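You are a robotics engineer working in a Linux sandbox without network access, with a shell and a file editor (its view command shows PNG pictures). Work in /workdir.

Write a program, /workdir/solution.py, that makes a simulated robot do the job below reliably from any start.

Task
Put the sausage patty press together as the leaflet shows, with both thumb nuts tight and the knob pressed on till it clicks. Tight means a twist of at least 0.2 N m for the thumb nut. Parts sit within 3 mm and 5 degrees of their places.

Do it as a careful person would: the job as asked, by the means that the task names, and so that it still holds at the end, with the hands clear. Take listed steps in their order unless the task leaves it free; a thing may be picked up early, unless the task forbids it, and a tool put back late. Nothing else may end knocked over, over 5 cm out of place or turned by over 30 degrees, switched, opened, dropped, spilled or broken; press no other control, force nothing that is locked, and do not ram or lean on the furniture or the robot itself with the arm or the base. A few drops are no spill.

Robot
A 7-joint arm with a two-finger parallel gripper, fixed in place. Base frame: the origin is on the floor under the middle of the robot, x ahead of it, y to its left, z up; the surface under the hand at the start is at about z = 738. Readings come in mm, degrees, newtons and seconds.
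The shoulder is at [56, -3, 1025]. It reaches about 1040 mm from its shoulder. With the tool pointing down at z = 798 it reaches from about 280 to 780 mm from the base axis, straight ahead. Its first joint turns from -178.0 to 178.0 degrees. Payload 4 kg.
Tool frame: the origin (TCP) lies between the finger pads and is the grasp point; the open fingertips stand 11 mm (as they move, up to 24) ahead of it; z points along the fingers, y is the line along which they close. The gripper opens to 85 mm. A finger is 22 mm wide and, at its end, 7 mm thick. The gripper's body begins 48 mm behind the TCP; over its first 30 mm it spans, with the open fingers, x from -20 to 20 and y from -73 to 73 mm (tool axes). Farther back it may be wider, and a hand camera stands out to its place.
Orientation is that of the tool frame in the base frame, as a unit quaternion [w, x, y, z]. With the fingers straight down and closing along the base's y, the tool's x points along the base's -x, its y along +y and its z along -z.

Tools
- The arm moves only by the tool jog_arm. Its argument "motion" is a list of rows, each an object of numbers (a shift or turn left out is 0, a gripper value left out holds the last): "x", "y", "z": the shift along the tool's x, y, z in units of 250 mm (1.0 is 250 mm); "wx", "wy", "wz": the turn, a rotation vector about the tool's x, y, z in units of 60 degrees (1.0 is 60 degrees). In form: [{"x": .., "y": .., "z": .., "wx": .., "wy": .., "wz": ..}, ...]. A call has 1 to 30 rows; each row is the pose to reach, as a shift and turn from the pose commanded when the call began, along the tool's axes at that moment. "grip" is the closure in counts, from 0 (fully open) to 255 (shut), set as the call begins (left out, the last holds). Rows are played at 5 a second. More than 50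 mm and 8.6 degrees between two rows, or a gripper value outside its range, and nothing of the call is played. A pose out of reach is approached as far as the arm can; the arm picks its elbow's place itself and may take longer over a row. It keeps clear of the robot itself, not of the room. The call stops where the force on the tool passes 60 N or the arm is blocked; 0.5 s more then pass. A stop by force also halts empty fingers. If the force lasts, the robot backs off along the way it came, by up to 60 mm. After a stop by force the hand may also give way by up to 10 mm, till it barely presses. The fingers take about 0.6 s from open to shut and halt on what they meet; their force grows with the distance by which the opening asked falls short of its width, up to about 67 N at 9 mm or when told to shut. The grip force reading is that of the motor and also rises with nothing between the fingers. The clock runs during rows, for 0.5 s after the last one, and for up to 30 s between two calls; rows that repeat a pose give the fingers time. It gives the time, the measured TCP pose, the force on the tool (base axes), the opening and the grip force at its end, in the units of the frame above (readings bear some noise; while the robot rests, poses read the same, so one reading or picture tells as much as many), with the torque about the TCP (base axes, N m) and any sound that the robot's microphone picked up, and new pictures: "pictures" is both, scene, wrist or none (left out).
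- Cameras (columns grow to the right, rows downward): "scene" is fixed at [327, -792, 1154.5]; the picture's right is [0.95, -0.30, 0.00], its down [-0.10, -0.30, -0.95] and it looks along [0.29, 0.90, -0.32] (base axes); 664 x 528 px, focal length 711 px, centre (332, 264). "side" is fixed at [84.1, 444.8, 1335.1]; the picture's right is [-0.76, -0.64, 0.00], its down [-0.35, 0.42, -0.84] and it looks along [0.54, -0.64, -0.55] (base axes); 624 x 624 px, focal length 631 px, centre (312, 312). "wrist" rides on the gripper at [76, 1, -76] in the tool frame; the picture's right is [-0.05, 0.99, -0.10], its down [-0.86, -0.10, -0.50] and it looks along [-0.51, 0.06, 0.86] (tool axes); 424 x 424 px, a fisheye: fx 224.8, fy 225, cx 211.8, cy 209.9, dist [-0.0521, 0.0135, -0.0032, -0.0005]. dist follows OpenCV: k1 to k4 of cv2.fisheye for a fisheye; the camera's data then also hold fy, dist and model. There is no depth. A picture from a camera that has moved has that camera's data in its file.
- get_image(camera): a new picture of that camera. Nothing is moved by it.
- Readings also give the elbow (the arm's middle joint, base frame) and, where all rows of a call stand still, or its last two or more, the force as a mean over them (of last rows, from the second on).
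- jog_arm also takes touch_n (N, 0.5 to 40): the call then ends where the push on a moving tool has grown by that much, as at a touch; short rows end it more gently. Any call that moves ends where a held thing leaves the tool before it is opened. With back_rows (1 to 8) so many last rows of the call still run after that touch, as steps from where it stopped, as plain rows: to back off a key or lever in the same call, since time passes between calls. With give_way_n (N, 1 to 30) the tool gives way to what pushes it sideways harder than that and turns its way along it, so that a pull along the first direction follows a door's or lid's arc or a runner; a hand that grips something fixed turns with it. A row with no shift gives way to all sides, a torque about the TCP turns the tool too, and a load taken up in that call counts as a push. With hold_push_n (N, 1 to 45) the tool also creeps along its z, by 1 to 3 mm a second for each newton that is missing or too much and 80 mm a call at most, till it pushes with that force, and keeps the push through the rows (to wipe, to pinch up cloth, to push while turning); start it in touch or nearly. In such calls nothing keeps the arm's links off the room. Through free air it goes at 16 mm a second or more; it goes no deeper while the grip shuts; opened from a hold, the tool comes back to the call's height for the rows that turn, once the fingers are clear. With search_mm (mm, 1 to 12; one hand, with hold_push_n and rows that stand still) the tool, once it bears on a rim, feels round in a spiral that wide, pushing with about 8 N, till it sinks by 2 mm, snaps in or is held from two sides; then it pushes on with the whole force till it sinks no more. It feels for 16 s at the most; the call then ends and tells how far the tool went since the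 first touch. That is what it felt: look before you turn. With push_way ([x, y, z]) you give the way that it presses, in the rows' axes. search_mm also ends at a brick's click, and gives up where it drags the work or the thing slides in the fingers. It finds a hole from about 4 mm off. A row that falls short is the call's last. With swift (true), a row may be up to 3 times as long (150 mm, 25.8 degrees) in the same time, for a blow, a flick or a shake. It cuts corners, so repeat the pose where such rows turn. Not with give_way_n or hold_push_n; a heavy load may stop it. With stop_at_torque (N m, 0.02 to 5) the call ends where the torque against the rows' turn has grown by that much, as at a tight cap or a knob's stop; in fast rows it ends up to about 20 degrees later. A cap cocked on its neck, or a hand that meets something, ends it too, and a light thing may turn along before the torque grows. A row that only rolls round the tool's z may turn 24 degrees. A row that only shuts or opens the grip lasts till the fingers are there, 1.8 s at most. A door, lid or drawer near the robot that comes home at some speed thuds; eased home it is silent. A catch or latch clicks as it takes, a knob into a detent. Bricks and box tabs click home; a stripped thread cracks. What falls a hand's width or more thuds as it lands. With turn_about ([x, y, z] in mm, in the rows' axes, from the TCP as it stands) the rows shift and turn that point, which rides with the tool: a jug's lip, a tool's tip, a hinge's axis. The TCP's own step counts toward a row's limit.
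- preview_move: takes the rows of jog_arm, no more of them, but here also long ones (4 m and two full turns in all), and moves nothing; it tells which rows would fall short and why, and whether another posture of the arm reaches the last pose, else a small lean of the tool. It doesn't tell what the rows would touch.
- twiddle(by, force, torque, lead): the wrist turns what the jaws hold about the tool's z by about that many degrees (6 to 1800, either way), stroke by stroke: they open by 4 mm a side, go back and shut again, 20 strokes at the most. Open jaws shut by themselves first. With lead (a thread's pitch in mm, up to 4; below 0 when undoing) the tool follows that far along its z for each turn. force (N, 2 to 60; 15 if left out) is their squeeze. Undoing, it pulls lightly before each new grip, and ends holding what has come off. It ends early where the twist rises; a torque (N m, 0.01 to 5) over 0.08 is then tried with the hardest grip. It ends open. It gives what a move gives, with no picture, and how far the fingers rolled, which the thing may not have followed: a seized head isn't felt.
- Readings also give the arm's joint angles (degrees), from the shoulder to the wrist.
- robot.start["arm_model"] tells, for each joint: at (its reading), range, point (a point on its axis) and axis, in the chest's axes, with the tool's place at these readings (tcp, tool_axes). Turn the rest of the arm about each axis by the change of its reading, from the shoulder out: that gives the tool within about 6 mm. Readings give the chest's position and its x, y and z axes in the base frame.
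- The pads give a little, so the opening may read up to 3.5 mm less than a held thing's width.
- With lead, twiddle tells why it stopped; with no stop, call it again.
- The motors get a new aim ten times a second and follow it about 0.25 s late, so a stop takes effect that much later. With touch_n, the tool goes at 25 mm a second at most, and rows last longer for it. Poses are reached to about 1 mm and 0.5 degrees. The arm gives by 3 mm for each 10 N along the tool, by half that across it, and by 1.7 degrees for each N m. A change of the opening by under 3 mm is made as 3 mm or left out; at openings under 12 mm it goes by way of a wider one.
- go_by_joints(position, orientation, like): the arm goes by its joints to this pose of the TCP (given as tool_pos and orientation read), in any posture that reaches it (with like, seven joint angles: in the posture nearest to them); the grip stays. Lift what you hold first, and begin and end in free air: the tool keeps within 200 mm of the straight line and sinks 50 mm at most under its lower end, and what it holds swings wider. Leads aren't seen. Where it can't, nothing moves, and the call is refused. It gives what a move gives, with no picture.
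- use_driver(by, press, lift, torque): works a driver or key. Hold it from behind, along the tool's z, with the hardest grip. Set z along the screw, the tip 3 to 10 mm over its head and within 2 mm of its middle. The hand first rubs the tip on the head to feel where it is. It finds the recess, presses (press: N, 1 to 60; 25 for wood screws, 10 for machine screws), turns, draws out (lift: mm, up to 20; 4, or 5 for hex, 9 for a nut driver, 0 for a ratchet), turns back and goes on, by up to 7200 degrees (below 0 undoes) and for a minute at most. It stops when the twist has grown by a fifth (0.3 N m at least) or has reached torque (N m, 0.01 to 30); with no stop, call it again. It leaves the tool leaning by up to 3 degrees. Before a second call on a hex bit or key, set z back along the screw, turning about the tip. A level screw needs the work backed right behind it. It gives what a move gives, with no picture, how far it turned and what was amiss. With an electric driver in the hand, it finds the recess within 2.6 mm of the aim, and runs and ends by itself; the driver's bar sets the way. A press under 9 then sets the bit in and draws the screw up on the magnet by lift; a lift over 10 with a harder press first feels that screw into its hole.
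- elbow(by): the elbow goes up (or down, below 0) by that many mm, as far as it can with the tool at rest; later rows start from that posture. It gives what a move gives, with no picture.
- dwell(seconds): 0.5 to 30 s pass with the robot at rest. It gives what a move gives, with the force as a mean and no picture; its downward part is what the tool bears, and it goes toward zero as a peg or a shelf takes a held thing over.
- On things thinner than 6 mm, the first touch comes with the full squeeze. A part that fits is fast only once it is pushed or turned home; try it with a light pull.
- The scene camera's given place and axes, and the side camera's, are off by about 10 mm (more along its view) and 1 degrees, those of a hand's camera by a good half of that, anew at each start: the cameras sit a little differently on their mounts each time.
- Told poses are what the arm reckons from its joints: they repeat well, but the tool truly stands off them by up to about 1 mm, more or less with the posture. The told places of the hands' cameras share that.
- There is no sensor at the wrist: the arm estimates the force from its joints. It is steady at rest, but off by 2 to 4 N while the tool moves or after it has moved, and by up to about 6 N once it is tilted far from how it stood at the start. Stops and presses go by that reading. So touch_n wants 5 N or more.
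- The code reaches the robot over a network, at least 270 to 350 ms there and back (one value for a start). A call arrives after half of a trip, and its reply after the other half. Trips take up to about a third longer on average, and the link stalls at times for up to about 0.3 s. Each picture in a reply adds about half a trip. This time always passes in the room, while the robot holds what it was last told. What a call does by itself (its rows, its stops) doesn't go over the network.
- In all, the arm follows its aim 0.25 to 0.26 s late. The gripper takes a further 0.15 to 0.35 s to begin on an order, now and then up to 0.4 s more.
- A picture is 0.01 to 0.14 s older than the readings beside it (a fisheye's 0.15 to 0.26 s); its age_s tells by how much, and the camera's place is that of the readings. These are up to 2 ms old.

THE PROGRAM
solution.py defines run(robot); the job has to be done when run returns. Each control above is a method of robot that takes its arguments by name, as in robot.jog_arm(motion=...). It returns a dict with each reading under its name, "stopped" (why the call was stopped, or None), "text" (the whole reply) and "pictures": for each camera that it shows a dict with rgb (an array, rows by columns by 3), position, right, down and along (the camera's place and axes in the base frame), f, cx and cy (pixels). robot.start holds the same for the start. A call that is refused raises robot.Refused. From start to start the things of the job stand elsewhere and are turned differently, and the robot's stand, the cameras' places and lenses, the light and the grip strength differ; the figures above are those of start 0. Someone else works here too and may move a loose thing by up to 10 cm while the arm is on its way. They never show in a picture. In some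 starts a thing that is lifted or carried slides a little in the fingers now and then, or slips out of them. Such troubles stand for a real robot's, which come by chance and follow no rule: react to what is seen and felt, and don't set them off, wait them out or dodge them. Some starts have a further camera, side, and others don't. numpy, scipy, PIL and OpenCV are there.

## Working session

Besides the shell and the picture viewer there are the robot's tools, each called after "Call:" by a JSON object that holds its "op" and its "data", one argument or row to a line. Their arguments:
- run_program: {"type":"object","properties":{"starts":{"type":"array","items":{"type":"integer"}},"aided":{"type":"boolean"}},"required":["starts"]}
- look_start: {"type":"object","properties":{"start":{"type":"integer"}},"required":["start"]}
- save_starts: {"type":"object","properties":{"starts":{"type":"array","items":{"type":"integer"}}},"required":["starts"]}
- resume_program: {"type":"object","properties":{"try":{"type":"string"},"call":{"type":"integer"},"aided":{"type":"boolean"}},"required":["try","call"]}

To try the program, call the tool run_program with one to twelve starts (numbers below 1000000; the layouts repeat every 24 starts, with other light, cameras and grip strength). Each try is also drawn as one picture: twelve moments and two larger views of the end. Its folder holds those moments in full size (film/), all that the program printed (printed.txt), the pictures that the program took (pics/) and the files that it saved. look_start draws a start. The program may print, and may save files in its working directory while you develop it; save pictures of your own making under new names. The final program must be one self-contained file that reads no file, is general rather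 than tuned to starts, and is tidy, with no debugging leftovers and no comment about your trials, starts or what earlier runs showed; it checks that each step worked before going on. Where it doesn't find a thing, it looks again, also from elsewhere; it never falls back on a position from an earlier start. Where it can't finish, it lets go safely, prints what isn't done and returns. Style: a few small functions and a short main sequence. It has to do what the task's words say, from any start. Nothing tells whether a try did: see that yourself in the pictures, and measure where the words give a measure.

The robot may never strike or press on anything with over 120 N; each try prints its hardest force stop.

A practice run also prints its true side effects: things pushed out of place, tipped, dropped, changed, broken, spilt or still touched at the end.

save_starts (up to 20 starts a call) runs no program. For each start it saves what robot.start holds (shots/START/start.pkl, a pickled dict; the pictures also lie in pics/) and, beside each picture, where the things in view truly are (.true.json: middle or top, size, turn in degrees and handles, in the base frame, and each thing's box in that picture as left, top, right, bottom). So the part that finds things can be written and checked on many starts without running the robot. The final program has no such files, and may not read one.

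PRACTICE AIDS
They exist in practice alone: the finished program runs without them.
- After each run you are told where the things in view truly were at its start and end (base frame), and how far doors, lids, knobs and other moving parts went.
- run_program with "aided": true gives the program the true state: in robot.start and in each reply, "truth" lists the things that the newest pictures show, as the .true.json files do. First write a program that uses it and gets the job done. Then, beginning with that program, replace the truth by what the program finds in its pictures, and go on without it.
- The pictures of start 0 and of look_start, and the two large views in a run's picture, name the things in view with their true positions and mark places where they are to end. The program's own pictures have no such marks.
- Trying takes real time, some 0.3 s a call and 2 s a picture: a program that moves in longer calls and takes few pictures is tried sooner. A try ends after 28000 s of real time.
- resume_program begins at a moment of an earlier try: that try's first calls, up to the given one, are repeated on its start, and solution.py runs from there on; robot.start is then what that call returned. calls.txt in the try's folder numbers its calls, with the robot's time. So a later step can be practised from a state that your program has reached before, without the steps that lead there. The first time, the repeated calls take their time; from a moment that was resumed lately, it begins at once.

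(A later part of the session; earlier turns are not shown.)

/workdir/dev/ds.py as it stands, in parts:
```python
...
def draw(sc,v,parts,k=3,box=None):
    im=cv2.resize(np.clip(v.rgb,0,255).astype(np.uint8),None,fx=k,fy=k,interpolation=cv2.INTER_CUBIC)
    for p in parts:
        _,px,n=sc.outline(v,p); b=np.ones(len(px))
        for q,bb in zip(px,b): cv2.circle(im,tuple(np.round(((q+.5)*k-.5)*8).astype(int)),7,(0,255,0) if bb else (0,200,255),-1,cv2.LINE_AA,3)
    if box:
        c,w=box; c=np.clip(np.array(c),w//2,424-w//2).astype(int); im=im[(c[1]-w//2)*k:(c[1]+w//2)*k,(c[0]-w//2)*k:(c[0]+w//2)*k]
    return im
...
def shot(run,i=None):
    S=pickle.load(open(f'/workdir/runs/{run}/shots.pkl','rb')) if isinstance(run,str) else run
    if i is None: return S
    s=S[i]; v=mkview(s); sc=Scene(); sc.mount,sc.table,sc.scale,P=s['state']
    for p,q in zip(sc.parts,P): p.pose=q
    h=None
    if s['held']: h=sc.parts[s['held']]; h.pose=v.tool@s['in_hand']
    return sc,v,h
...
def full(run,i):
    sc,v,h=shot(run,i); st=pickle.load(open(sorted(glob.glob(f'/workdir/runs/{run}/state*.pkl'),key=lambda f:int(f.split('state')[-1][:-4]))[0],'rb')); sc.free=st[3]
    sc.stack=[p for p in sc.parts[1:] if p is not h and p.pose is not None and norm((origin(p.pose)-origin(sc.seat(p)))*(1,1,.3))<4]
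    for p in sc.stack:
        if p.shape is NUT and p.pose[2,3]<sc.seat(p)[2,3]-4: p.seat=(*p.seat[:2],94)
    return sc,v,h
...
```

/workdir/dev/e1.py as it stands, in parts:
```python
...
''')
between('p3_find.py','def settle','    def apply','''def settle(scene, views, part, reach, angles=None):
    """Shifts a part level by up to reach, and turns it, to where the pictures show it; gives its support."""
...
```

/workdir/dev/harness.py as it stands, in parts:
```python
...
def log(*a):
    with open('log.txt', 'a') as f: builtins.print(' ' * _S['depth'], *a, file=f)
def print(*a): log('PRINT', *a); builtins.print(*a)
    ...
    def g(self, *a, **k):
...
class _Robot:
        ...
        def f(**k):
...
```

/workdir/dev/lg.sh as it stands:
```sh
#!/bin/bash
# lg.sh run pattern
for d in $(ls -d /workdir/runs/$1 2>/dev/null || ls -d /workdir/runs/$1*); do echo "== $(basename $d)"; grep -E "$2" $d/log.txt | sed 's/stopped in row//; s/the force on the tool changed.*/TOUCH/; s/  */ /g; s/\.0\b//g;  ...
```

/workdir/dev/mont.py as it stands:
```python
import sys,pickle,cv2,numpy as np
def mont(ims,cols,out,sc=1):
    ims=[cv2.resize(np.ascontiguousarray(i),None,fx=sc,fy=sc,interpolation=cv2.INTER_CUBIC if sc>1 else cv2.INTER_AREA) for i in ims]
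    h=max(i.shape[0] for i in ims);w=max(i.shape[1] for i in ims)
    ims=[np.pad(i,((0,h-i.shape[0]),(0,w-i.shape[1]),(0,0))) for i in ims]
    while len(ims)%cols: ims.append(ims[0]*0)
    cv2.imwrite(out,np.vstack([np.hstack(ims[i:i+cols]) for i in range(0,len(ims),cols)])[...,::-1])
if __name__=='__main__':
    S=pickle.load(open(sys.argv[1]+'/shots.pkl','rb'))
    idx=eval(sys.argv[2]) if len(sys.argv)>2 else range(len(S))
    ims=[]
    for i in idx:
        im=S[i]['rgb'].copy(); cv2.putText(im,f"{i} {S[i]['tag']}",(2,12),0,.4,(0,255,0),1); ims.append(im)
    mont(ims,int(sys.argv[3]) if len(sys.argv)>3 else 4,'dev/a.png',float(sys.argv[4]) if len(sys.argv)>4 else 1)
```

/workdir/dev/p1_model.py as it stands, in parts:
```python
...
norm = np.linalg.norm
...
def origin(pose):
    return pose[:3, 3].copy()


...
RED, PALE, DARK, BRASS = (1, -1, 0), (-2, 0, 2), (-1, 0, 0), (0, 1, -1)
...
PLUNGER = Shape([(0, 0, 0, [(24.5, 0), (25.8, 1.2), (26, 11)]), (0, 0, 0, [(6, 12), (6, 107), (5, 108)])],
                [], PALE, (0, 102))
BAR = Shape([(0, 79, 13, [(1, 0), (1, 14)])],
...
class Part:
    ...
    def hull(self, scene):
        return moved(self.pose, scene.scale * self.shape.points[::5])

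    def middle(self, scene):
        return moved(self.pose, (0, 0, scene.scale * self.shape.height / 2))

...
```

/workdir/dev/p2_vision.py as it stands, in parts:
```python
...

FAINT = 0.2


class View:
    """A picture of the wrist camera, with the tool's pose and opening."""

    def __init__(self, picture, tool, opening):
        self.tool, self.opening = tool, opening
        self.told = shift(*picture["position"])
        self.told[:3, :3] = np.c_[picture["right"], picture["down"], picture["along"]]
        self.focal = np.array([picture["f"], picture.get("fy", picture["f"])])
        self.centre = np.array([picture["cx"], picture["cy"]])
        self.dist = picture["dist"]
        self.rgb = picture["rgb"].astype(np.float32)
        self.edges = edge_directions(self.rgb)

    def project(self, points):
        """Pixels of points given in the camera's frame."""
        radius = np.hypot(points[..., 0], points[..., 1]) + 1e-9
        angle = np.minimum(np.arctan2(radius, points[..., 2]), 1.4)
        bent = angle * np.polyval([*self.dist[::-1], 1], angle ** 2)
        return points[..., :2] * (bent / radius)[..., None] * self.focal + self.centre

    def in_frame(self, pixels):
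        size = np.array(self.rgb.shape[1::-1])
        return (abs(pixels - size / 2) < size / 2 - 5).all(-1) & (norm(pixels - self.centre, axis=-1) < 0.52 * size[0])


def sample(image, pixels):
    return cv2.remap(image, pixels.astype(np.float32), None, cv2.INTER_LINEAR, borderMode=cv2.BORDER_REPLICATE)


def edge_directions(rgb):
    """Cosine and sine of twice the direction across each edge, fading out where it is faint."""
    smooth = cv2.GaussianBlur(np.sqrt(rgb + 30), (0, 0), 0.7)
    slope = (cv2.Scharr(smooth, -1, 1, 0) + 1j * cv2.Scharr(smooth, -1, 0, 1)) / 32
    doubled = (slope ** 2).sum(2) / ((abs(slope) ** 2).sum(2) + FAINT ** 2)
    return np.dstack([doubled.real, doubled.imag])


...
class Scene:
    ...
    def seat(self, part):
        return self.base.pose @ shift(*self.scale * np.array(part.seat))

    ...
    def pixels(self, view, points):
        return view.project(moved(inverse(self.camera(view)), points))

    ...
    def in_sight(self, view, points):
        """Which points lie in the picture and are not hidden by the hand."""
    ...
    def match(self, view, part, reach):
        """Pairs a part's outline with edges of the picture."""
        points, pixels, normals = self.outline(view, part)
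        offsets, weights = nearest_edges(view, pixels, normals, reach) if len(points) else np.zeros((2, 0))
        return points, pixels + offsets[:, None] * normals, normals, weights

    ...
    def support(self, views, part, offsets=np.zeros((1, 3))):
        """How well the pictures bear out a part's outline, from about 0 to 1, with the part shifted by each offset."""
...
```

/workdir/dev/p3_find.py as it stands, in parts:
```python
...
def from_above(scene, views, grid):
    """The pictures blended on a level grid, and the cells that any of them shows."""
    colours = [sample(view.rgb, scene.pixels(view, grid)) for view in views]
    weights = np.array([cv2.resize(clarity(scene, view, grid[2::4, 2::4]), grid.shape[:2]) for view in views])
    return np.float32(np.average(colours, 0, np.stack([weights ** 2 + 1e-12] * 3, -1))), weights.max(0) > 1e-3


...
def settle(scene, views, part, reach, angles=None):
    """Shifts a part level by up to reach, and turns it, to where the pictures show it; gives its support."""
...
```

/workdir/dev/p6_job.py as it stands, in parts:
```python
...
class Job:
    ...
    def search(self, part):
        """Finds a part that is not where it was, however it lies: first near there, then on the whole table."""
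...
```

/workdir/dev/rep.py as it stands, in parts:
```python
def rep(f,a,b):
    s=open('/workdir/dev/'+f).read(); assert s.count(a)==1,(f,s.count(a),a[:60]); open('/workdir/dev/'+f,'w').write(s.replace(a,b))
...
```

View /workdir/dev/a.png

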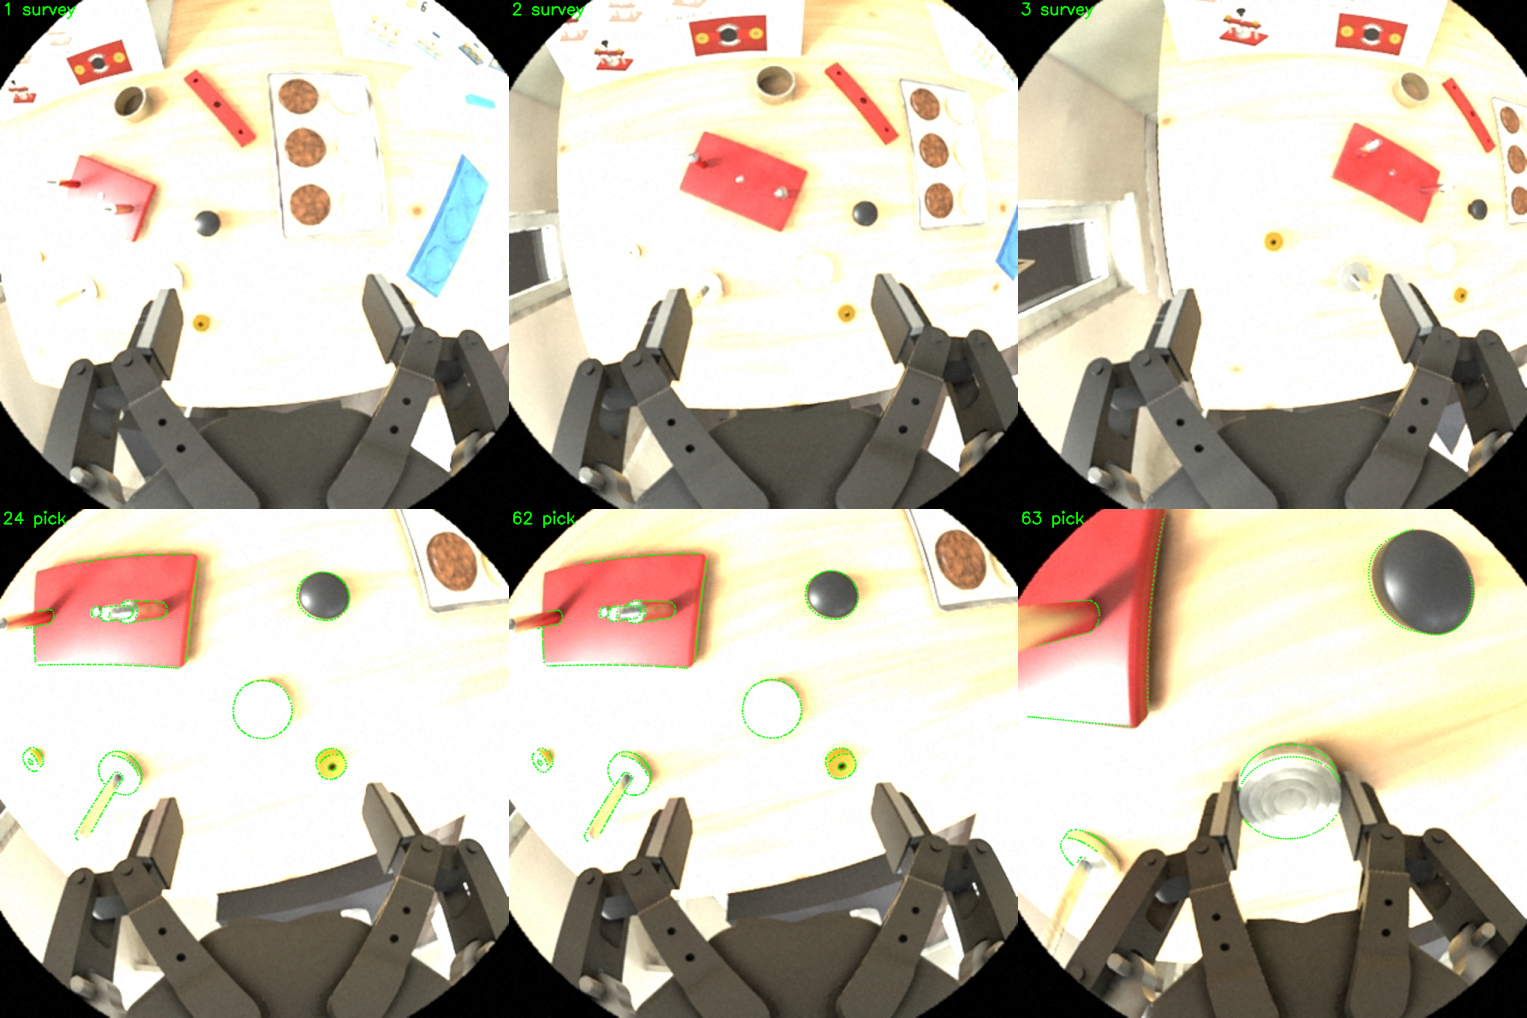

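```bash
cd /workdir/dev; grep -l identify t*.py; for f in $(grep -l identify t*.py | tail -1); do cat $f; done; cat rep.py; cat t17.py
```

```text
def rep(f,a,b):
    s=open('/workdir/dev/'+f).read(); assert s.count(a)==1,(f,s.count(a),a[:60]); open('/workdir/dev/'+f,'w').write(s.replace(a,b))
def between(f,a,b,t):
    s=open('/workdir/dev/'+f).read(); i=s.index(a); j=s.index(b,i+1) if b else len(s); open('/workdir/dev/'+f,'w').write(s[:i]+t+s[j:])
from ds import *
import os
for run in sorted(os.listdir('../runs')):
    if run[:3] not in sys.argv[1:]: continue
    S=shot(run); o2=[]; lo=9
    for i,s in enumerate(S):
        if s['held'] and s['gap']>5:
            sc,v,h=full(run,i); j=Job(None); j.scene=sc; j.held=h; j.in_hand=s['in_hand']; P=h.pose; b=sc.support([v],h)[0]; lo=min(lo,b)
            try: j.follow_held(v); t=''
            except Trouble: t='TROUBLE'
            d=origin(h.pose-P)
            if t or norm(d)>0: o2.append(f"v{i} p{s['held']} {b:.2f}>{sc.support([v],h)[0]:.2f} {d.round(1)} {t};")
    print(run,'%.2f'%lo,*o2[:4])
```

```bash
cd /workdir/dev; for d in ../runs/019_*; do echo $d; awk '/> inspect/{f=1} f' $d/log.txt | grep settle | head -7 | sed -E 's/d\(tool\)//; s/rot.*err/err/; s/tilt.*//; s/settle//; s/thumb //' | tr -s ' ' | tr '\n' ';' ; echo; done
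```

```text
../runs/019_start1
 base v131 0.76->0.76 [ 0.2 -0. 0. ] err [ 0.5 -0.3 0.6] ; patty ring v131 0.63->0.63 [-0.7 -0.4 -0.2] err [0. 0.3 1. ] ; plunger v131 0.28->0.34 [-1. 1.2 -0.3] err [-1.5 0.9 0.1] ; cross bar v131 0.64->0.64 [ 0. -0.2 0. ] err [-0.3 -0.3 -0.1] ; first nut v131 0.77->0.77 [0.8 0.5 0.2] err [-0.5 -0. 0.7] ; second nut v131 0.73->0.74 [-0.3 0.2 -0.1] err [-0.2 0. 0.7] ; knob v131 0.86->0.86 [-0.3 -0.2 -0.1] err [-0.2 -0. 0.7] ;
../runs/019_start11
 base v65 0.71->0.72 [-0.4 0.3 -0.1] err [ 0.5 -0.1 -0.8] ; patty ring v65 0.60->0.60 [ 0.3 -0.5 0.1] err [ 0. -0.2 -0.4] ; plunger v65 0.18->0.13 [-2.9 1.4 -0.8] err [-3.9 2.1 -0.1] ; base v69 0.71->0.71 [ 0. -0.1 0. ] err [ 0.5 -0.1 -0.8] ; patty ring v69 0.59->0.60 [ 0.3 -0.8 0.1] err [ 0.4 -0.1 -0.4] ; plunger v69 0.14->0.26 [-2. 0.2 -0.5] err [-2.4 1.7 -0.1] ; base v73 0.71->0.71 [-0.1 0. -0. ] err [ 0.5 -0.1 -0.8] ;
../runs/019_start12
 base v65 0.74->0.74 [ 0.3 -0. 0.1] err [0. 0.3 0.7] ; patty ring v65 0.67->0.69 [-0.7 -0.5 -0.2] err [-0.3 -0.2 0.2] ; plunger v65 0.23->0.28 [-2. -2.6 -0.5] err [2.2 0.3 0.9] ; base v69 0.75->0.75 [-0.1 0. -0. ] err [-0. 0.4 0.7] ; patty ring v69 0.67->0.67 [-0.6 -0.2 -0.2] err [-0.6 -0.1 0.2] ; plunger v69 0.25->0.23 [-0.8 1.2 -0.2] err [-1.8 0.6 0.9] ; base v73 0.74->0.74 [ 0.1 -0. 0. ] err [-0. 0.3 0.7] ;
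../runs/019_start13
 base v138 0.74->0.74 [0.2 0.5 0.1] err [ 1.7 -0.2 3.1] ; patty ring v138 0.61->0.65 [-0.5 -0.9 -0.1] err [ 0.7 -0.1 2.6] ; plunger v138 0.27->0.23 [-1.7 -2.2 -0.5] err [2.3 0.6 2.2] ; base v142 0.74->0.74 [-0.1 0.1 -0. ] err [ 1.6 -0.1 3.1] ; patty ring v142 0.60->0.63 [-0.5 -1. -0.1] err [ 0.8 -0. 2.6] ; plunger v142 0.25->0.33 [-1.1 -1.2 -0.3] err [1.2 0.4 2.2] ; cross bar v142 0.67->0.68 [-0.5 -0.3 -0.1] err [0.1 0.2 3.2] ;
../runs/019_start15
 base v66 0.73->0.73 [-0.2 0.2 -0. ] err [0.1 0.1 1.3] ; patty ring v66 0.61->0.63 [-0.1 -0.8 -0. ] err [-0. 0.1 1.3] ; plunger v66 0.24->0.19 [0.8 0.2 0.2] err [-1.2 -0.7 0.6] ; base v70 0.74->0.74 [ 0.1 -0.1 0. ] err [0.2 0. 1.3] ; patty ring v70 0.62->0.63 [-0.1 -0.7 -0. ] err [-0.1 0.1 1.3] ; plunger v70 0.22->0.24 [ 0.2 -0.8 0.1] err [-0. -0.3 0.6] ; base v74 0.74->0.75 [-0.1 -0.1 -0. ] err [0.3 0.1 1.3] ;
../runs/019_start16
 base v81 0.75->0.75 [-0.1 -0.2 -0. ] err [0.5 0.4 1.9] ; patty ring v81 0.63->0.63 [ 0.3 -0.1 0.1] err [0.4 1.1 1. ] ; plunger v81 0.29->0.35 [-1.8 1.4 -0.5] err [0.5 3.7 1.1] ; cross bar v81 0.62->0.62 [-0.1 0.4 -0. ] err [0.2 0.7 0.9] ; first nut v81 0.72->0.72 [ 0.1 -0.1 0. ] err [0.7 1.1 1. ] ; second nut v81 0.74->0.75 [-0.4 0.3 -0.1] err [0.4 1.1 1. ] ; knob v81 0.80->0.79 [ 0.1 -0.3 0. ] err [0.7 1.1 1.9] ;
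../runs/019_start17
 base v57 0.72->0.72 [-0.1 -0. -0. ] err [ 0.1 -0.5 0.9] ; patty ring v57 0.56->0.53 [-0.3 -0.4 -0.1] err [ 0.5 -0.2 0.3] ; plunger v57 0.27->0.33 [-0.4 -2.2 -0.1] err [ 2.3 -0. 0.6] ; cross bar v57 0.63->0.65 [0.3 0.7 0.1] err [0.5 0.1 0.4] ; first nut v57 0.69->0.70 [ 0.1 -0.1 0. ] err [ 0.3 -0.2 0.3] ; second nut v57 0.69->0.68 [-0.1 -0.2 -0. ] err [0.3 0.1 0.3] ; knob v57 0.84->0.85 [-0.4 -0. -0.1] err [ 0.1 -0.1 1.5] ;
../runs/019_start18
 base v71 0.75->0.75 [-0. 0. -0.] err [-0.6 -1. 0.5] ; patty ring v71 0.67->0.67 [ 0.1 -0. 0. ] err [-0.6 -0.1 0.1] ; plunger v71 0.37->0.38 [-0.1 -0.1 -0. ] err [-0.5 0.1 0.5] ; cross bar v71 0.72->0.72 [0.6 0.3 0.2] err [ 0.2 -0.7 0.4] ; first nut v71 0.73->0.72 [0.1 0.1 0. ] err [-0.3 -0.5 -0.1] ; second nut v71 0.67->0.67 [-0.2 -0.1 -0.1] err [ 0.2 -0.5 -0.1] ; knob v71 0.81->0.84 [-0.1 -0.5 -0. ] err [-0.1 0.1 0.9] ;
../runs/019_start19
 base v68 0.72->0.72 [ 0. -0.2 0. ] err [ 1.4 -0.8 -0.6] ; patty ring v68 0.59->0.59 [ 0.4 -0.6 0.1] err [ 1. -1.2 -0.3] ; plunger v68 0.30->0.34 [-0.1 -0.7 -0. ] err [ 0.1 0.3 -0.2] ; cross bar v68 0.61->0.60 [-0.2 -0. -0. ] err [ 0.4 -0.6 -0.2] ; first nut v68 0.64->0.65 [-0.3 0.3 -0.1] err [ 0.6 -0. -0.5] ; second nut v68 0.66->0.69 [-0.6 0.5 -0.2] err [ 0.4 -0.6 -0.5] ; knob v68 0.84->0.84 [ 0. -0.7 0. ] err [0.1 0.1 0.2] ;
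../runs/019_start7
 base v57 0.75->0.75 [-0. -0.4 -0. ] err [ 0.2 -0.1 -0.1] ; patty ring v57 0.67->0.68 [-0. -0.6 0. ] err [-0.3 0. 0.6] ; plunger v57 0.29->0.28 [-1.6 1.3 -0.4] err [-2.5 1.2 -0.3] ; base v61 0.75->0.75 [-0.1 -0.1 -0. ] err [ 0.2 0. -0.1] ; patty ring v61 0.66->0.66 [ 0. -0.4 0. ] err [-0.4 0.1 0.6] ; plunger v61 0.29->0.24 [-0.4 0.7 -0.1] err [-1.6 0.3 -0.3] ; base v65 0.76->0.76 [-0. 0. -0.] err [ 0.2 0.1 -0.1] ;
../runs/019_start8
 base v73 0.72->0.73 [-0.4 -0.1 -0.1] err [ 0.6 0.1 -1.2] ; patty ring v73 0.56->0.58 [-0.4 0.2 -0.1] err [ 0.3 -0.5 -0.8] ; plunger v73 0.28->0.31 [-1.2 -1.2 -0.3] err [ 0.8 0.3 -0.5] ; cross bar v73 0.64->0.63 [0.2 0.2 0. ] err [ 0.4 -0.1 -0.7] ; first nut v73 0.66->0.65 [ 0.3 -0.2 0.1] err [ 0.1 -0.7 -0.8] ; second nut v73 0.68->0.68 [-0.1 0. -0. ] err [ 0.2 -0.3 -0.8] ; knob v73 0.85->0.86 [-0.5 -0.1 -0.1] err [-0.3 -0.4 -0.5] ;
../runs/019_start9
 base v57 0.71->0.72 [-0.2 -0.2 -0.1] err [ 0.9 -1.4 0.9] ; patty ring v57 0.68->0.68 [ 0. -0.1 0. ] err [ 0.9 -1.4 1.3] ; plunger v57 0.26->0.40 [-0.8 0.3 -0.2] err [ 0.6 -0.6 1.5] ; cross bar v57 0.63->0.64 [-0.1 0.7 -0. ] err [ 0.2 -1.3 1.4] ; first nut v57 0.63->0.62 [ 0.1 -0.4 0. ] err [ 1. -1.8 1.2] ; second nut v57 0.67->0.68 [-0.1 0.2 -0. ] err [ 0.9 -1. 1.2] ; knob v57 0.74->0.78 [-0.6 -0. -0.2] err [ 0.9 -0.8 2.4] ;
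```

```bash
cd /workdir/dev; cat > t20.py <<'E'
import re,glob,sys
for d in sorted(glob.glob('../runs/*')):
    if d.split('/')[-1][:3] not in sys.argv[1:]: continue
    try: L=open(d+'/log.txt').read().split('\n')
    except: continue
    part=step='';o=[];g=None
    for i,l in enumerate(L):
        m=re.match(r'\s*> (\w+) (.*)call',l)
        if m:
            step=m[1]
            if step=='put_on': part=m[2].split()[-1]
        m=re.search(r" t (\d+) .*?\[(.*?)\]",l)
        if "'grip': 255" in l and m: g=(int(m[1]),eval(m[2]))
        if 'left the tool' in l and m:
            p=eval(m[2]); T=[x for x in L[i:] if 'TRUE' in x]
            o.append(f"{part} {step} dt{int(m[1])-g[0]} d{[round(a-b) for a,b in zip(p,g[1])]} ->{T[0].split('TRUE')[1] if T else ''}")
    if o: print(d[8:],*o,sep='\n   ')
E
python3 t20.py 013 014 017 018 019 | sed -E 's/\.[0-9]//g'
```

```text
013_start0
   ring pick dt4 d[0, -1, 125] ->
   nut pick dt4 d[1, 0, 120] ->
013_start4
   knob insert dt6 d[85, 104, 155] ->
017_start4
   nut pick dt4 d[0, 0, 138] -> [([643, 26, 749], 0), ([416, 244, 749], 180)]
017_start6
   disc insert dt17 d[-123, 238, 34] -> [([650, 292, 776], 6)]
018_start4
   nut pick dt4 d[0, 0, 111] -> [([643, 26, 749], 0), ([469, 211, 749], 0)]
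018_start6
   nut pick dt4 d[0, 0, 96] -> [([559, 428, 757], 0), ([559, 123, 764], 90)]
019_start13
   disc insert dt8 d[-50, -168, 126] -> [([570, 157, 738], 180)]
   disc pick dt4 d[0, 1, 105] -> [([564, 215, 738], 180)]
   disc set_down dt18 d[33, -67, 20] -> []
   plunger pick dt4 d[0, -1, 116] -> [([548, 411, 748], 102)]
019_start15
   ring pick dt4 d[0, 0, 126] -> [([605, 368, 758], 0)]
019_start16
   plunger pick dt4 d[-1, 0, 95] -> [([735, -154, 795], 0)]
   nut pick dt3 d[0, 0, 86] -> [([529, -111, 752], 0), ([480, -431, 752], 0)]
```

```bash
cd /workdir/dev; cat > e.py <<'E'
from rep import *
rep('p2_vision.py','''        self.edges = edge_directions(self.rgb)
''','''        self.vivid = self.rgb + 4 * np.maximum(self.rgb - GLARE, 0)
        self.edges = edge_directions(self.vivid)
''')
rep('p2_vision.py','FAINT = 0.2\n','FAINT, GLARE = 0.2, 232\n')
rep('p2_vision.py','''"""A picture of the wrist camera, with the tool's pose and opening."""''','''"""A picture of the wrist camera, with the tool's pose and opening. vivid: with more contrast in the glare."""''')
rep('p3_find.py','sample(view.rgb, scene.pixels(view, grid))','sample(view.vivid, scene.pixels(view, grid))')
E
python3 e.py
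cat > t21.py <<'E'
# support of a part at its seat: absent vs present
from ds import *
import os
A={k:[] for k in range(1,8)}; B={k:[] for k in range(1,8)}
for run in sorted(os.listdir('../runs')):
    if run[:3] not in sys.argv[1:]: continue
    S=shot(run)
    for i,s in enumerate(S):
        if s['tag'] not in('search','pick','insert') or s['held']: continue
        if s['tag']=='pick' and s['gap']<80: continue
        sc,v,h=shot(S,i)
        sc.stack=[p for p in sc.parts[1:] if norm((origin(p.pose)-origin(sc.seat(p)))*(1,1,.3))<4]; n=len(sc.stack)
        if n:
            p=sc.parts[n]
            if sc.in_sight(v,p.hull(sc)).mean()>.7: B[n].append(settle(sc,[v],p,3))
        if n<7:
            p=sc.parts[n+1]; p.pose=sc.seat(p)
            if sc.in_sight(v,p.hull(sc)).mean()>.7: A[n+1].append(settle(sc,[v],p,3))
for k in A: print(k,'absent',len(A[k]),np.percentile(A[k],[50,90,100]) if A[k] else '','present',len(B[k]),np.percentile(B[k],[0,10,50]) if B[k] else '')
E
time python3 t21.py 018 019
```

```text
1 absent 120 [0.04 0.15 0.21] present 45 [0.68 0.8  0.88]
2 absent 45 [0.34 0.43 0.48] present 42 [0.53 0.64 0.75]
3 absent 35 [-0.13  0.07  0.24] present 36 [0.31 0.42 0.57]
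4 absent 29 [0.05 0.14 0.19] present 34 [0.51 0.65 0.71]
5 absent 38 [0.1  0.19 0.22] present 30 [0.09 0.29 0.72]
6 absent 23 [0.07 0.24 0.34] present 22 [0.22 0.64 0.76]
7 absent 12 [0.03 0.1  0.11] present 18 [0.68 0.72 0.78]
real	0m21.677s
user	0m21.408s
sys	0m0.361s
```

```bash
cd /workdir/dev; cat > t22.py <<'E'
# distribution of supports at the thresholds: hover view, grip view, held view, seated view, base
from ds import *
import os, collections
R=collections.defaultdict(list)
for run in sorted(os.listdir('../runs')):
    if run[:3] not in sys.argv[1:]: continue
    S=shot(run)
    for i,s in enumerate(S):
        if s['tag'] not in('pick','insert','tighten','press'): continue
        sc,v,h=full(run,i); n=len(sc.stack); r=run[9:]+'/'+str(i)
        if s['held'] and s['gap']>5: R['held',s['held']].append((sc.support([v],h)[0],r))
        if s['tag']!='pick' and (s['held'] or s['tag']!='insert'): R['base',n].append((sc.support([v],sc.base)[0],r))
        if not s['held'] and s['tag']=='insert': R['seat',n].append((settle(sc,[v],sc.parts[n],3),r))
        if not s['held'] and s['tag']=='pick' and s['gap']>80 and S[i+1]['tag']=='pick': R['hover',n+1].append((settle(sc,[v],sc.parts[n+1],6),r))
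for k in sorted(R):
    L=sorted(R[k]); print(k,len(L),'med %.2f'%L[len(L)//2][0],*['%.2f(%s)'%x for x in L[:4]])
E
time python3 t22.py 018 019
```

```text
('base', 0) 38 med 0.74 0.57(10/20) 0.63(9/13) 0.66(6/13) 0.66(1/82)
('base', 1) 38 med 0.76 0.65(7/19) 0.69(10/26) 0.69(13/75) 0.69(9/19)
('base', 2) 37 med 0.73 0.65(8/24) 0.67(10/31) 0.68(17/25) 0.68(17/24)
('base', 3) 47 med 0.85 0.72(10/47) 0.73(11/39) 0.76(9/30) 0.77(10/46)
('base', 4) 40 med 0.70 0.62(18/50) 0.62(15/45) 0.64(14/43) 0.66(9/36)
('base', 5) 55 med 0.71 0.60(10/67) 0.60(12/51) 0.61(3/61) 0.62(19/55)
('base', 6) 56 med 0.71 0.54(17/50) 0.57(3/65) 0.59(3/66) 0.62(4/57)
('base', 7) 28 med 0.71 0.68(10/77) 0.68(19/64) 0.68(3/74) 0.69(17/53)
('held', 1) 65 med 0.71 0.35(1/64) 0.36(1/72) 0.48(3/21) 0.49(15/13)
('held', 2) 57 med 0.80 0.38(18/19) 0.66(11/27) 0.68(12/19) 0.70(1/88)
('held', 3) 57 med 0.69 0.37(13/87) 0.53(16/31) 0.55(10/33) 0.56(10/31)
('held', 4) 66 med 0.72 0.59(19/38) 0.61(6/40) 0.64(15/38) 0.65(16/47)
('held', 5) 58 med 0.73 0.55(3/55) 0.59(12/43) 0.62(10/53) 0.62(17/37)
('held', 6) 56 med 0.73 0.05(10/58) 0.58(10/68) 0.63(6/69) 0.63(15/53)
('held', 7) 54 med 0.75 0.59(3/69) 0.63(3/71) 0.64(6/75) 0.66(4/56)
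('hover', 1) 29 med 0.83 0.65(1/70) 0.71(1/62) 0.73(4/9) 0.76(3/18)
('hover', 2) 22 med 0.80 0.67(19/23) 0.72(10/22) 0.72(7/15) 0.75(6/15)
('hover', 3) 22 med 0.65 0.50(13/85) 0.51(11/29) 0.56(1/90) 0.59(17/21)
('hover', 4) 20 med 0.89 0.83(11/35) 0.85(19/35) 0.85(12/27) 0.86(9/27)
('hover', 5) 23 med 0.82 0.62(3/51) 0.70(19/41) 0.75(9/33) 0.79(14/40)
('hover', 6) 19 med 0.82 0.54(1/114) 0.74(17/40) 0.78(10/56) 0.78(19/51)
('hover', 7) 18 med 0.84 0.77(10/71) 0.80(11/55) 0.81(16/71) 0.82(7/47)
('seat', 1) 18 med 0.89 0.86(16/14) 0.87(12/14) 0.88(3/32) 0.88(8/14)
('seat', 2) 18 med 0.77 0.66(17/20) 0.67(4/20) 0.70(3/38) 0.74(11/28)
('seat', 3) 18 med 0.59 0.42(17/26) 0.50(4/26) 0.51(19/34) 0.53(3/44)
('seat', 4) 18 med 0.67 0.51(19/40) 0.62(11/40) 0.63(9/32) 0.64(10/48)
('seat', 5) 18 med 0.76 0.69(19/49) 0.69(10/54) 0.71(9/38) 0.71(0/46)
('seat', 6) 18 med 0.77 0.68(11/53) 0.71(7/45) 0.73(6/70) 0.74(9/45)
('seat', 7) 18 med 0.79 0.68(12/60) 0.71(0/60) 0.72(15/61) 0.76(9/52)
real	0m41.692s
user	0m37.728s
sys	0m4.127s
```

```bash
cd /workdir/dev; cat > s_.py <<'E'
from ds import *
ims=[]
for run,i in(('019_start17',26),('018_start4',26),('019_start19',34)):
    sc,v,h=full(run,i); p=sc.parts[3]; c=sc.pixels(v,p.middle(sc))
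    ims+=[draw(sc,v,[],3,(c,170)),draw(sc,v,[p],3,(c,170))]
mont(ims[::2]+ims[1::2],3,'a.png',1)
E
python3 s_.py
```

```text
(no output)
```

View /workdir/dev/a.png

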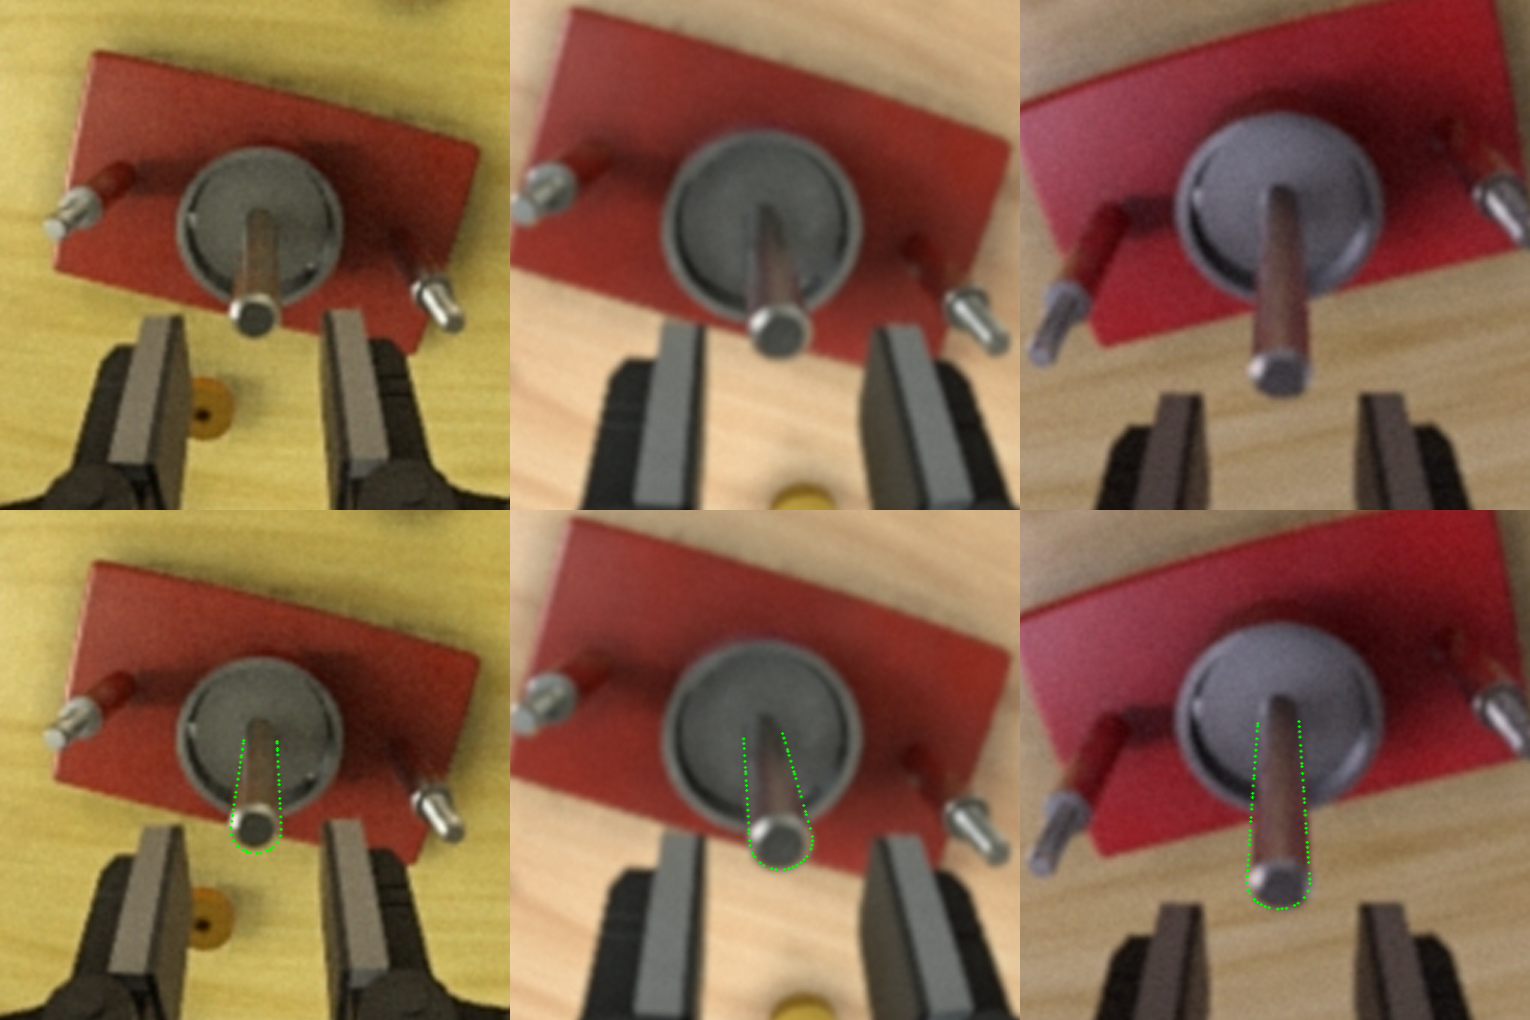

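```bash
cd /workdir/dev; cat > e.py <<'E'
from rep import *
rep('p1_model.py','''                [], PALE, (0, 102))''','''                [(0, 5.8, 107.3, 1)], PALE, (0, 102))''')
E
python3 e.py; python3 t22.py 018 019 | grep ', 3)'; python3 t21.py 018 019 | grep ^3; ./lg.sh 019 'last_stroke|stop_at_torque' 170 | head -60
```

```text
('base', 3) 47 med 0.85 0.72(10/47) 0.73(11/39) 0.76(9/30) 0.77(10/46)
('held', 3) 57 med 0.65 0.36(13/87) 0.49(16/31) 0.52(13/97) 0.52(11/31)
('hover', 3) 22 med 0.65 0.49(13/85) 0.50(11/29) 0.57(1/90) 0.57(17/21)
('seat', 3) 18 med 0.58 0.44(17/26) 0.51(11/34) 0.53(19/34) 0.53(8/26)
3 absent 35 [-0.09  0.13  0.24] present 35 [0.27 0.43 0.56]
== 019_start1
 > last_stroke call 430
 #433 jog_arm t 992 {'hold_push_n': 15, 'stop_at_torque': .4} [601.9, 66.5, 849.2] F [-2.5, .5, .3] T [.56, -.13, .02] gap 27.2 j [-4.3 55.6 3.6] 4: the torque grew by th
 > last_stroke call 473
 #476 jog_arm t 1225 {'hold_push_n': 15, 'stop_at_torque': .4} [651.5, 164.6, 848.9] F [-2.5, 1.8, .6] T [-.31, -.34, .1] gap 26.8 j [-2.4 65.2 -8.1] 9: the torque grew b
== 019_start11
 > last_stroke call 195
 #198 jog_arm t 532 {'hold_push_n': 15, 'stop_at_torque': .4} [504.4, 331.5, 857] F [1, -.6, 0] T [-.11, -.12, -.1] gap 26.8 j [ -1.4 57.7 -28.7] 8: the torque grew by th
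 > last_stroke call 238
 #241 jog_arm t 748 {'hold_push_n': 15, 'stop_at_torque': .4} [402.6, 374.8, 855.1] F [-2.3, -2.3, .9] T [.41, .28, -.33] gap 26.8 j [-11. 52.4 -10. ] 17: the torque grew
== 019_start12
 > last_stroke call 195
 #198 jog_arm t 503 {'hold_push_n': 15, 'stop_at_torque': .4} [502.9, -21.4, 857.3] F [-.6, .1, 1.5] T [-.06, -.23, -.01] gap 28.4 j [ 4. 45.6 -1.2] 9: the torque grew by
 > last_stroke call 238
 #241 jog_arm t 720 {'hold_push_n': 15, 'stop_at_torque': .4} [617.8, -4.5, 858.3] F [.9, .4, 1] T [-.29, -.03, -.2] gap 28.4 j [ .3 58.1 -4.5] 8: the torque grew by the 
== 019_start13
 > last_stroke call 494
 #497 jog_arm t 1186 {'hold_push_n': 15, 'stop_at_torque': .4} [526.9, -60.6, 852.8] F [-.1, -.1, -.2] T [-.14, -.3, -.12] gap 28.4 j [ 8.6 48.2 -16.7] 17: the torque gre
 > last_stroke call 537
 #540 jog_arm t 1410 {'hold_push_n': 15, 'stop_at_torque': .4} [457.2, 32.3, 851] F [-2.7, -4.5, 13.7] T [-.18, -.25, .54] gap 28.4 j [ 16.4 40.9 -37.6] None 
 > last_stroke call 546
 #549 jog_arm t 1435 {'hold_push_n': 15, 'stop_at_torque': .4} [456.5, 34.1, 853.5] F [-.2, -1.6, .5] T [.38, -.26, .2] gap 28.4 j [ 8.9 41.4 -17. ] 5: the torque grew by
== 019_start15
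 > last_stroke call 201
 #204 jog_arm t 560 {'hold_push_n': 15, 'stop_at_torque': .4} [598.8, 121.8, 858.1] F [-1.6, 0, 2.3] T [.17, -.56, -.19] gap 27.7 j [ -.8 57.9 -11.3] 16: the torque grew 
 > last_stroke call 253
 #256 jog_arm t 818 {'hold_push_n': 15, 'stop_at_torque': .4} [492.6, 161.8, 858.3] F [.1, 0, 2.9] T [.43, .05, -.32] gap 28.3 j [-.9 47.5 -6.8] 3: the torque grew by the
== 019_start16
 > last_stroke call 259
 #262 jog_arm t 642 {'hold_push_n': 15, 'stop_at_torque': .4} [644.2, -234.3, 861.1] F [-.6, -.1, 2] T [-.11, .09, .25] gap 27.6 j [ 2.2 68.6 4.9] 20: the torque grew by 
 > last_stroke call 302
 #305 jog_arm t 858 {'hold_push_n': 15, 'stop_at_torque': .4} [633.5, -121.3, 861.9] F [.1, 2.1, .4] T [.32, .06, .33] gap 27.6 j [-2.1 62.4 10.9] 2: the torque grew by t
== 019_start17
 > last_stroke call 166
 #169 jog_arm t 503 {'hold_push_n': 15, 'stop_at_torque': .4} [627.6, 193.7, 847.7] F [.5, -1, 1.5] T [.53, .01, -.01] gap 27.6 j [ .1 62.8 -20.2] 3: the torque grew by t
 > last_stroke call 212
 #215 jog_arm t 757 {'hold_push_n': 15, 'stop_at_torque': .4} [647.2, 304, 848] F [-.1, 1.9, -.2] T [.01, .03, .41] gap 27.6 j [-5.2 72.7 .7] 18: the torque grew by the a
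== 019_start18
 > last_stroke call 227
 #230 jog_arm t 570 {'hold_push_n': 15, 'stop_at_torque': .4} [588.5, 214.7, 866.6] F [-1.7, -.1, -1.8] T [.3, -.2, .03] gap 28.8 j [-6.7 61.3 -.8] 8: the torque grew by 
 > last_stroke call 270
 #273 jog_arm t 810 {'hold_push_n': 15, 'stop_at_torque': .4} [617.4, 328.2, 865.7] F [-1, -1.6, .4] T [.34, .13, -.14] gap 27.9 j [ -4.1 72.5 -11.3] 11: the torque grew 
== 019_start19
 > last_stroke call 216
 #219 jog_arm t 582 {'hold_push_n': 15, 'stop_at_torque': .4} [600.1, 99.9, 868.1] F [-.8, -1.3, 1.1] T [-.19, -.16, -.27] gap 28.9 j [ 1.5 58.5 -17.2] 10: the torque gre
 > last_stroke call 262
 #265 jog_arm t 849 {'hold_push_n': 15, 'stop_at_torque': .4} [522.3, 189.5, 868] F [.6, 1.2, -.6] T [.2, .14, -.35] gap 28.9 j [-5.2 53.1 -.9] 8: the torque grew by the 
== 019_start7
 > last_stroke call 163
 #166 jog_arm t 459 {'hold_push_n': 15, 'stop_at_torque': .4} [510.5, 283.3, 863.1] F [.5, -.8, .8] T [.24, -.1, .29] gap 28 j [ -7. 56. -10.2] 6: the torque grew by the 
 > last_stroke call 206
 #209 jog_arm t 710 {'hold_push_n': 15, 'stop_at_torque': .4} [592.8, 364.3, 862.8] F [.9, -.5, .8] T [-.14, .1, .27] gap 28 j [-5.2 72.3 -9.2] 4: the torque grew by the 
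== 019_start8
 > last_stroke call 166
 #169 jog_arm t 490 {'hold_push_n': 15, 'stop_at_torque': .4} [624.6, 147.3, 858] F [.6, 2.3, .1] T [-.33, -.12, .23] gap 27.7 j [ -.3 61.7 -15.6] 18: the torque grew by 
 > last_stroke call 262
 #265 jog_arm t 851 {'hold_push_n': 15, 'stop_at_torque': .4} [622.6, 258.6, 860.7] F [0, -.2, 0] T [-.17, -.21, .22] gap 27.2 j [-9.9 68. 13.6] 4: the torque grew by the
== 019_start9
 > last_stroke call 166
 #169 jog_arm t 500 {'hold_push_n': 15, 'stop_at_torque': .4} [671.4, 160.1, 858.4] F [.6, -.6, 1.4] T [.08, .39, .18] gap 27.4 j [-3.5 69.2 -2.6] 3: the torque grew by t
```

```bash
cd /workdir/runs; ls 015_start2 016_start2; for r in 015_start2 016_start2; do echo == $r; cut -c1-220 $r/printed.txt | head -50; done; grep -h twiddle 019_start1[367]/log.txt | cut -c1-330 | grep -v ' None ' 
```

```text
015_start2:
calls.txt
film
film.png
pics
printed.txt
solution.py

016_start2:
calls.txt
film
film.png
pics
printed.txt
solution.py
== 015_start2
0.3 413.9 [552.3, 174.7, 859.3] the twist at the wrist rose to the torque asked for None 244.0 [0.4, 1.3, -0.7] [-0.13, 0.16, 0.01]
clock: 413.9
tool_pos: [552.3, 174.7, 859.3]
orientation: [-0.002, 0.998, -0.064, -0.003]
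ft_force: [0.4, 1.3, -0.7]
mean force: [0.41, 1.17, -0.61]
wrist_torque: [-0.13, 0.16, 0.01]
finger_gap: 41.6
grasp_force: 0.0
joint angles: [20.0, 39.4, 1.3, 85.9, -1.4, 55.1, -25.4]
elbow: [313.1, 85.9, 1350.0]
chest position: [-0.0, -0.0, 1024.8]
chest axes: [[1.0, 0.0, 0.0], [0.0, 1.0, 0.0], [0.0, 0.0, 1.0]]
fingers rolled: 244.0
strokes: 4
stopped: the twist at the wrist rose to the torque asked for
[('press base', [609.0, 182.0, 794.0], 9.0), ('thumb nut', [604.0, 348.0, 750.0], -88.0), ('thumb nut', [553.0, 174.0, 840.0], 68.0)]
0.5 426.5 [552.2, 174.8, 859.3] the twist at the wrist rose to the torque asked for None 1.0 [0.5, 0.0, 0.3] [-0.16, 0.04, -0.04]
[('press base', [609.0, 182.0, 794.0], 8.0), ('thumb nut', [604.0, 348.0, 750.0], -88.0), ('thumb nut', [553.0, 174.0, 840.0], 61.0)]
0.8 456.4 [553.7, 166.3, 861.0] the twist at the wrist rose to the torque asked for None 181.0 [-0.7, 1.3, -0.4] [-0.21, -0.15, 0.0]
[('press base', [500.0, 179.0, 794.0], 165.0), ('thumb nut', [604.0, 348.0, 750.0], -88.0), ('thumb nut', [556.0, 164.0, 840.0], -150.0)]
1.5 491.3 [547.1, 165.5, 864.1] None None 400.0 [0.5, 0.6, -0.9] [-0.09, -0.04, -0.14]
[('press base', [507.0, 206.0, 794.0], 133.0), ('thumb nut', [604.0, 348.0, 750.0], -88.0), ('thumb nut', [546.0, 165.0, 840.0], 176.0)]
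{'name': 'thumb nut', 'centre': [604.0, 348.0, 750.0], 'size': [29.0, 29.0, 15.0], 'yaw': -88.0, 'tilt': 0, 'foot_top_z': [742.0, 758.0]}
== 016_start2
429.8 [551.9, 175.6, 859.2] it turns too hard, or the strokes slip, at about 0.55 N m 251.0 [-0.12, 0.24, -0.07] 73.2 [([609.0, 183.0, 794.0], 8.0), ([552.0, 175.0, 840.0], 66.0)]
27.6 [-0.3, 0.5, 0.1] [0.17, -0.53, -0.02]
[551.8, 175.5, 859.0] [-5.5, -2.5, 17.5] [0.05, -0.19, -0.13] [([609.0, 183.0, 794.0], 8.0), ([552.0, 175.0, 840.0], 67.0)]
70.3 858.8 [-4.5, -1.8, 18.1] 0.18 None None [([609.0, 183.0, 794.0], 8.0), ([552.0, 175.0, 840.0], 64.0)]
67.0 858.5 [-6.3, -2.5, 20.8] 0.58 None None [([609.0, 183.0, 794.0], 8.0), ([552.0, 175.0, 840.0], 60.0)]
64.0 858.3 [-4.8, -4.0, 19.3] 0.53 None None [([609.0, 183.0, 794.0], 8.0), ([552.0, 175.0, 840.0], 57.0)]
60.7 858.0 [-6.6, -2.3, 18.5] 0.71 None None [([609.0, 183.0, 794.0], 8.0), ([552.0, 175.0, 840.0], 54.0)]
57.6 857.8 [-6.1, -3.5, 20.1] 0.85 None None [([609.0, 183.0, 794.0], 8.0), ([552.0, 175.0, 840.0], 52.0)]
54.2 857.2 [-4.5, -2.9, 18.0] 0.62 None None [([609.0, 183.0, 794.0], 8.0), ([552.0, 175.0, 840.0], 51.0)]
50.7 856.4 [-5.5, -1.7, 16.4] 0.61 None None [([609.0, 183.0, 794.0], 8.0), ([552.0, 175.0, 840.0], 50.0)]
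47.1 856.0 [-5.1, -2.9, 19.1] 0.55 None None [([609.0, 183.0, 794.0], 8.0), ([552.0, 175.0, 840.0], 49.0)]
44.0 855.8 [-4.0, -1.5, 19.0] 0.57 None None [([609.0, 183.0, 794.0], 8.0), ([552.0, 175.0, 840.0], 48.0)]
40.8 855.6 [-5.7, -3.3, 17.9] 0.61 None None [([609.0, 183.0, 794.0], 8.0), ([552.0, 175.0, 840.0], 48.0)]
37.2 855.6 [-5.8, -3.5, 18.7] 0.44 None None [([609.0, 183.0, 794.0], 8.0), ([552.0, 175.0, 840.0], 48.0)]
34.4 855.6 [-7.8, -4.9, 19.5] 0.75 None None [([609.0, 183.0, 794.0], 8.0), ([553.0, 175.0, 840.0], 48.0)]
  #492 twiddle t 1173 {'by': 720, 'force': 15, 'torque': 0.15, 'lead': 1.25} [524.4, -59.1, 854.3] F [-0.1, -1.0, -0.7] T [0.18, -0.08, 0.15] gap 44.0 j [ 18.5  49.3 -46.9] the twist at the wrist rose to the torque asked for  393.0 
  #535 twiddle t 1394 {'by': 720, 'force': 15, 'torque': 0.15, 'lead': 1.25} [455.3, 34.6, 853.7] F [0.1, -1.7, -0.6] T [0.18, -0.06, 0.18] gap 42.4 j [ 22.3  42.6 -55. ] the twist at the wrist rose to the torque asked for  393.0 
  #544 twiddle t 1426 {'by': 720, 'force': 15, 'torque': 0.15, 'lead': 1.25} [456.6, 34.1, 855.8] F [0.3, -0.6, -0.3] T [-0.05, 0.08, 0.05] gap 43.5 j [  8.3  42.2 -15.1] the twist at the wrist rose to the torque asked for  1.0 
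  #257 twiddle t 627 {'by': 720, 'force': 15, 'torque': 0.15, 'lead': 1.25} [643.4, -234.1, 862.9] F [0.1, 0.0, -0.3] T [0.05, -0.02, -0.12] gap 41.6 j [ 11.   70.5 -30.6] the twist at the wrist rose to the torque asked for  393.0 
  #300 twiddle t 849 {'by': 720, 'force': 15, 'torque': 0.15, 'lead': 1.25} [634.4, -121.4, 862.9] F [0.3, 1.0, -0.7] T [-0.03, 0.01, -0.11] gap 41.2 j [ 12.4  63.7 -40.5] the twist at the wrist rose to the torque asked for  393.0 
  #164 twiddle t 493 {'by': 720, 'force': 15, 'torque': 0.15, 'lead': 1.25} [627.6, 194.0, 849.9] F [0.1, 0.7, 0.1] T [0.02, 0.13, 0.19] gap 40.4 j [ 16.9  64.7 -80.5] the twist at the wrist rose to the torque asked for  72.0 
  #210 twiddle t 743 {'by': 720, 'force': 15, 'torque': 0.15, 'lead': 1.25} [645.3, 303.5, 849.6] F [0.0, 0.5, 0.0] T [-0.03, 0.16, 0.16] gap 40.8 j [  7.4  74.6 -57.9] the twist at the wrist rose to the torque asked for  73.0 
```

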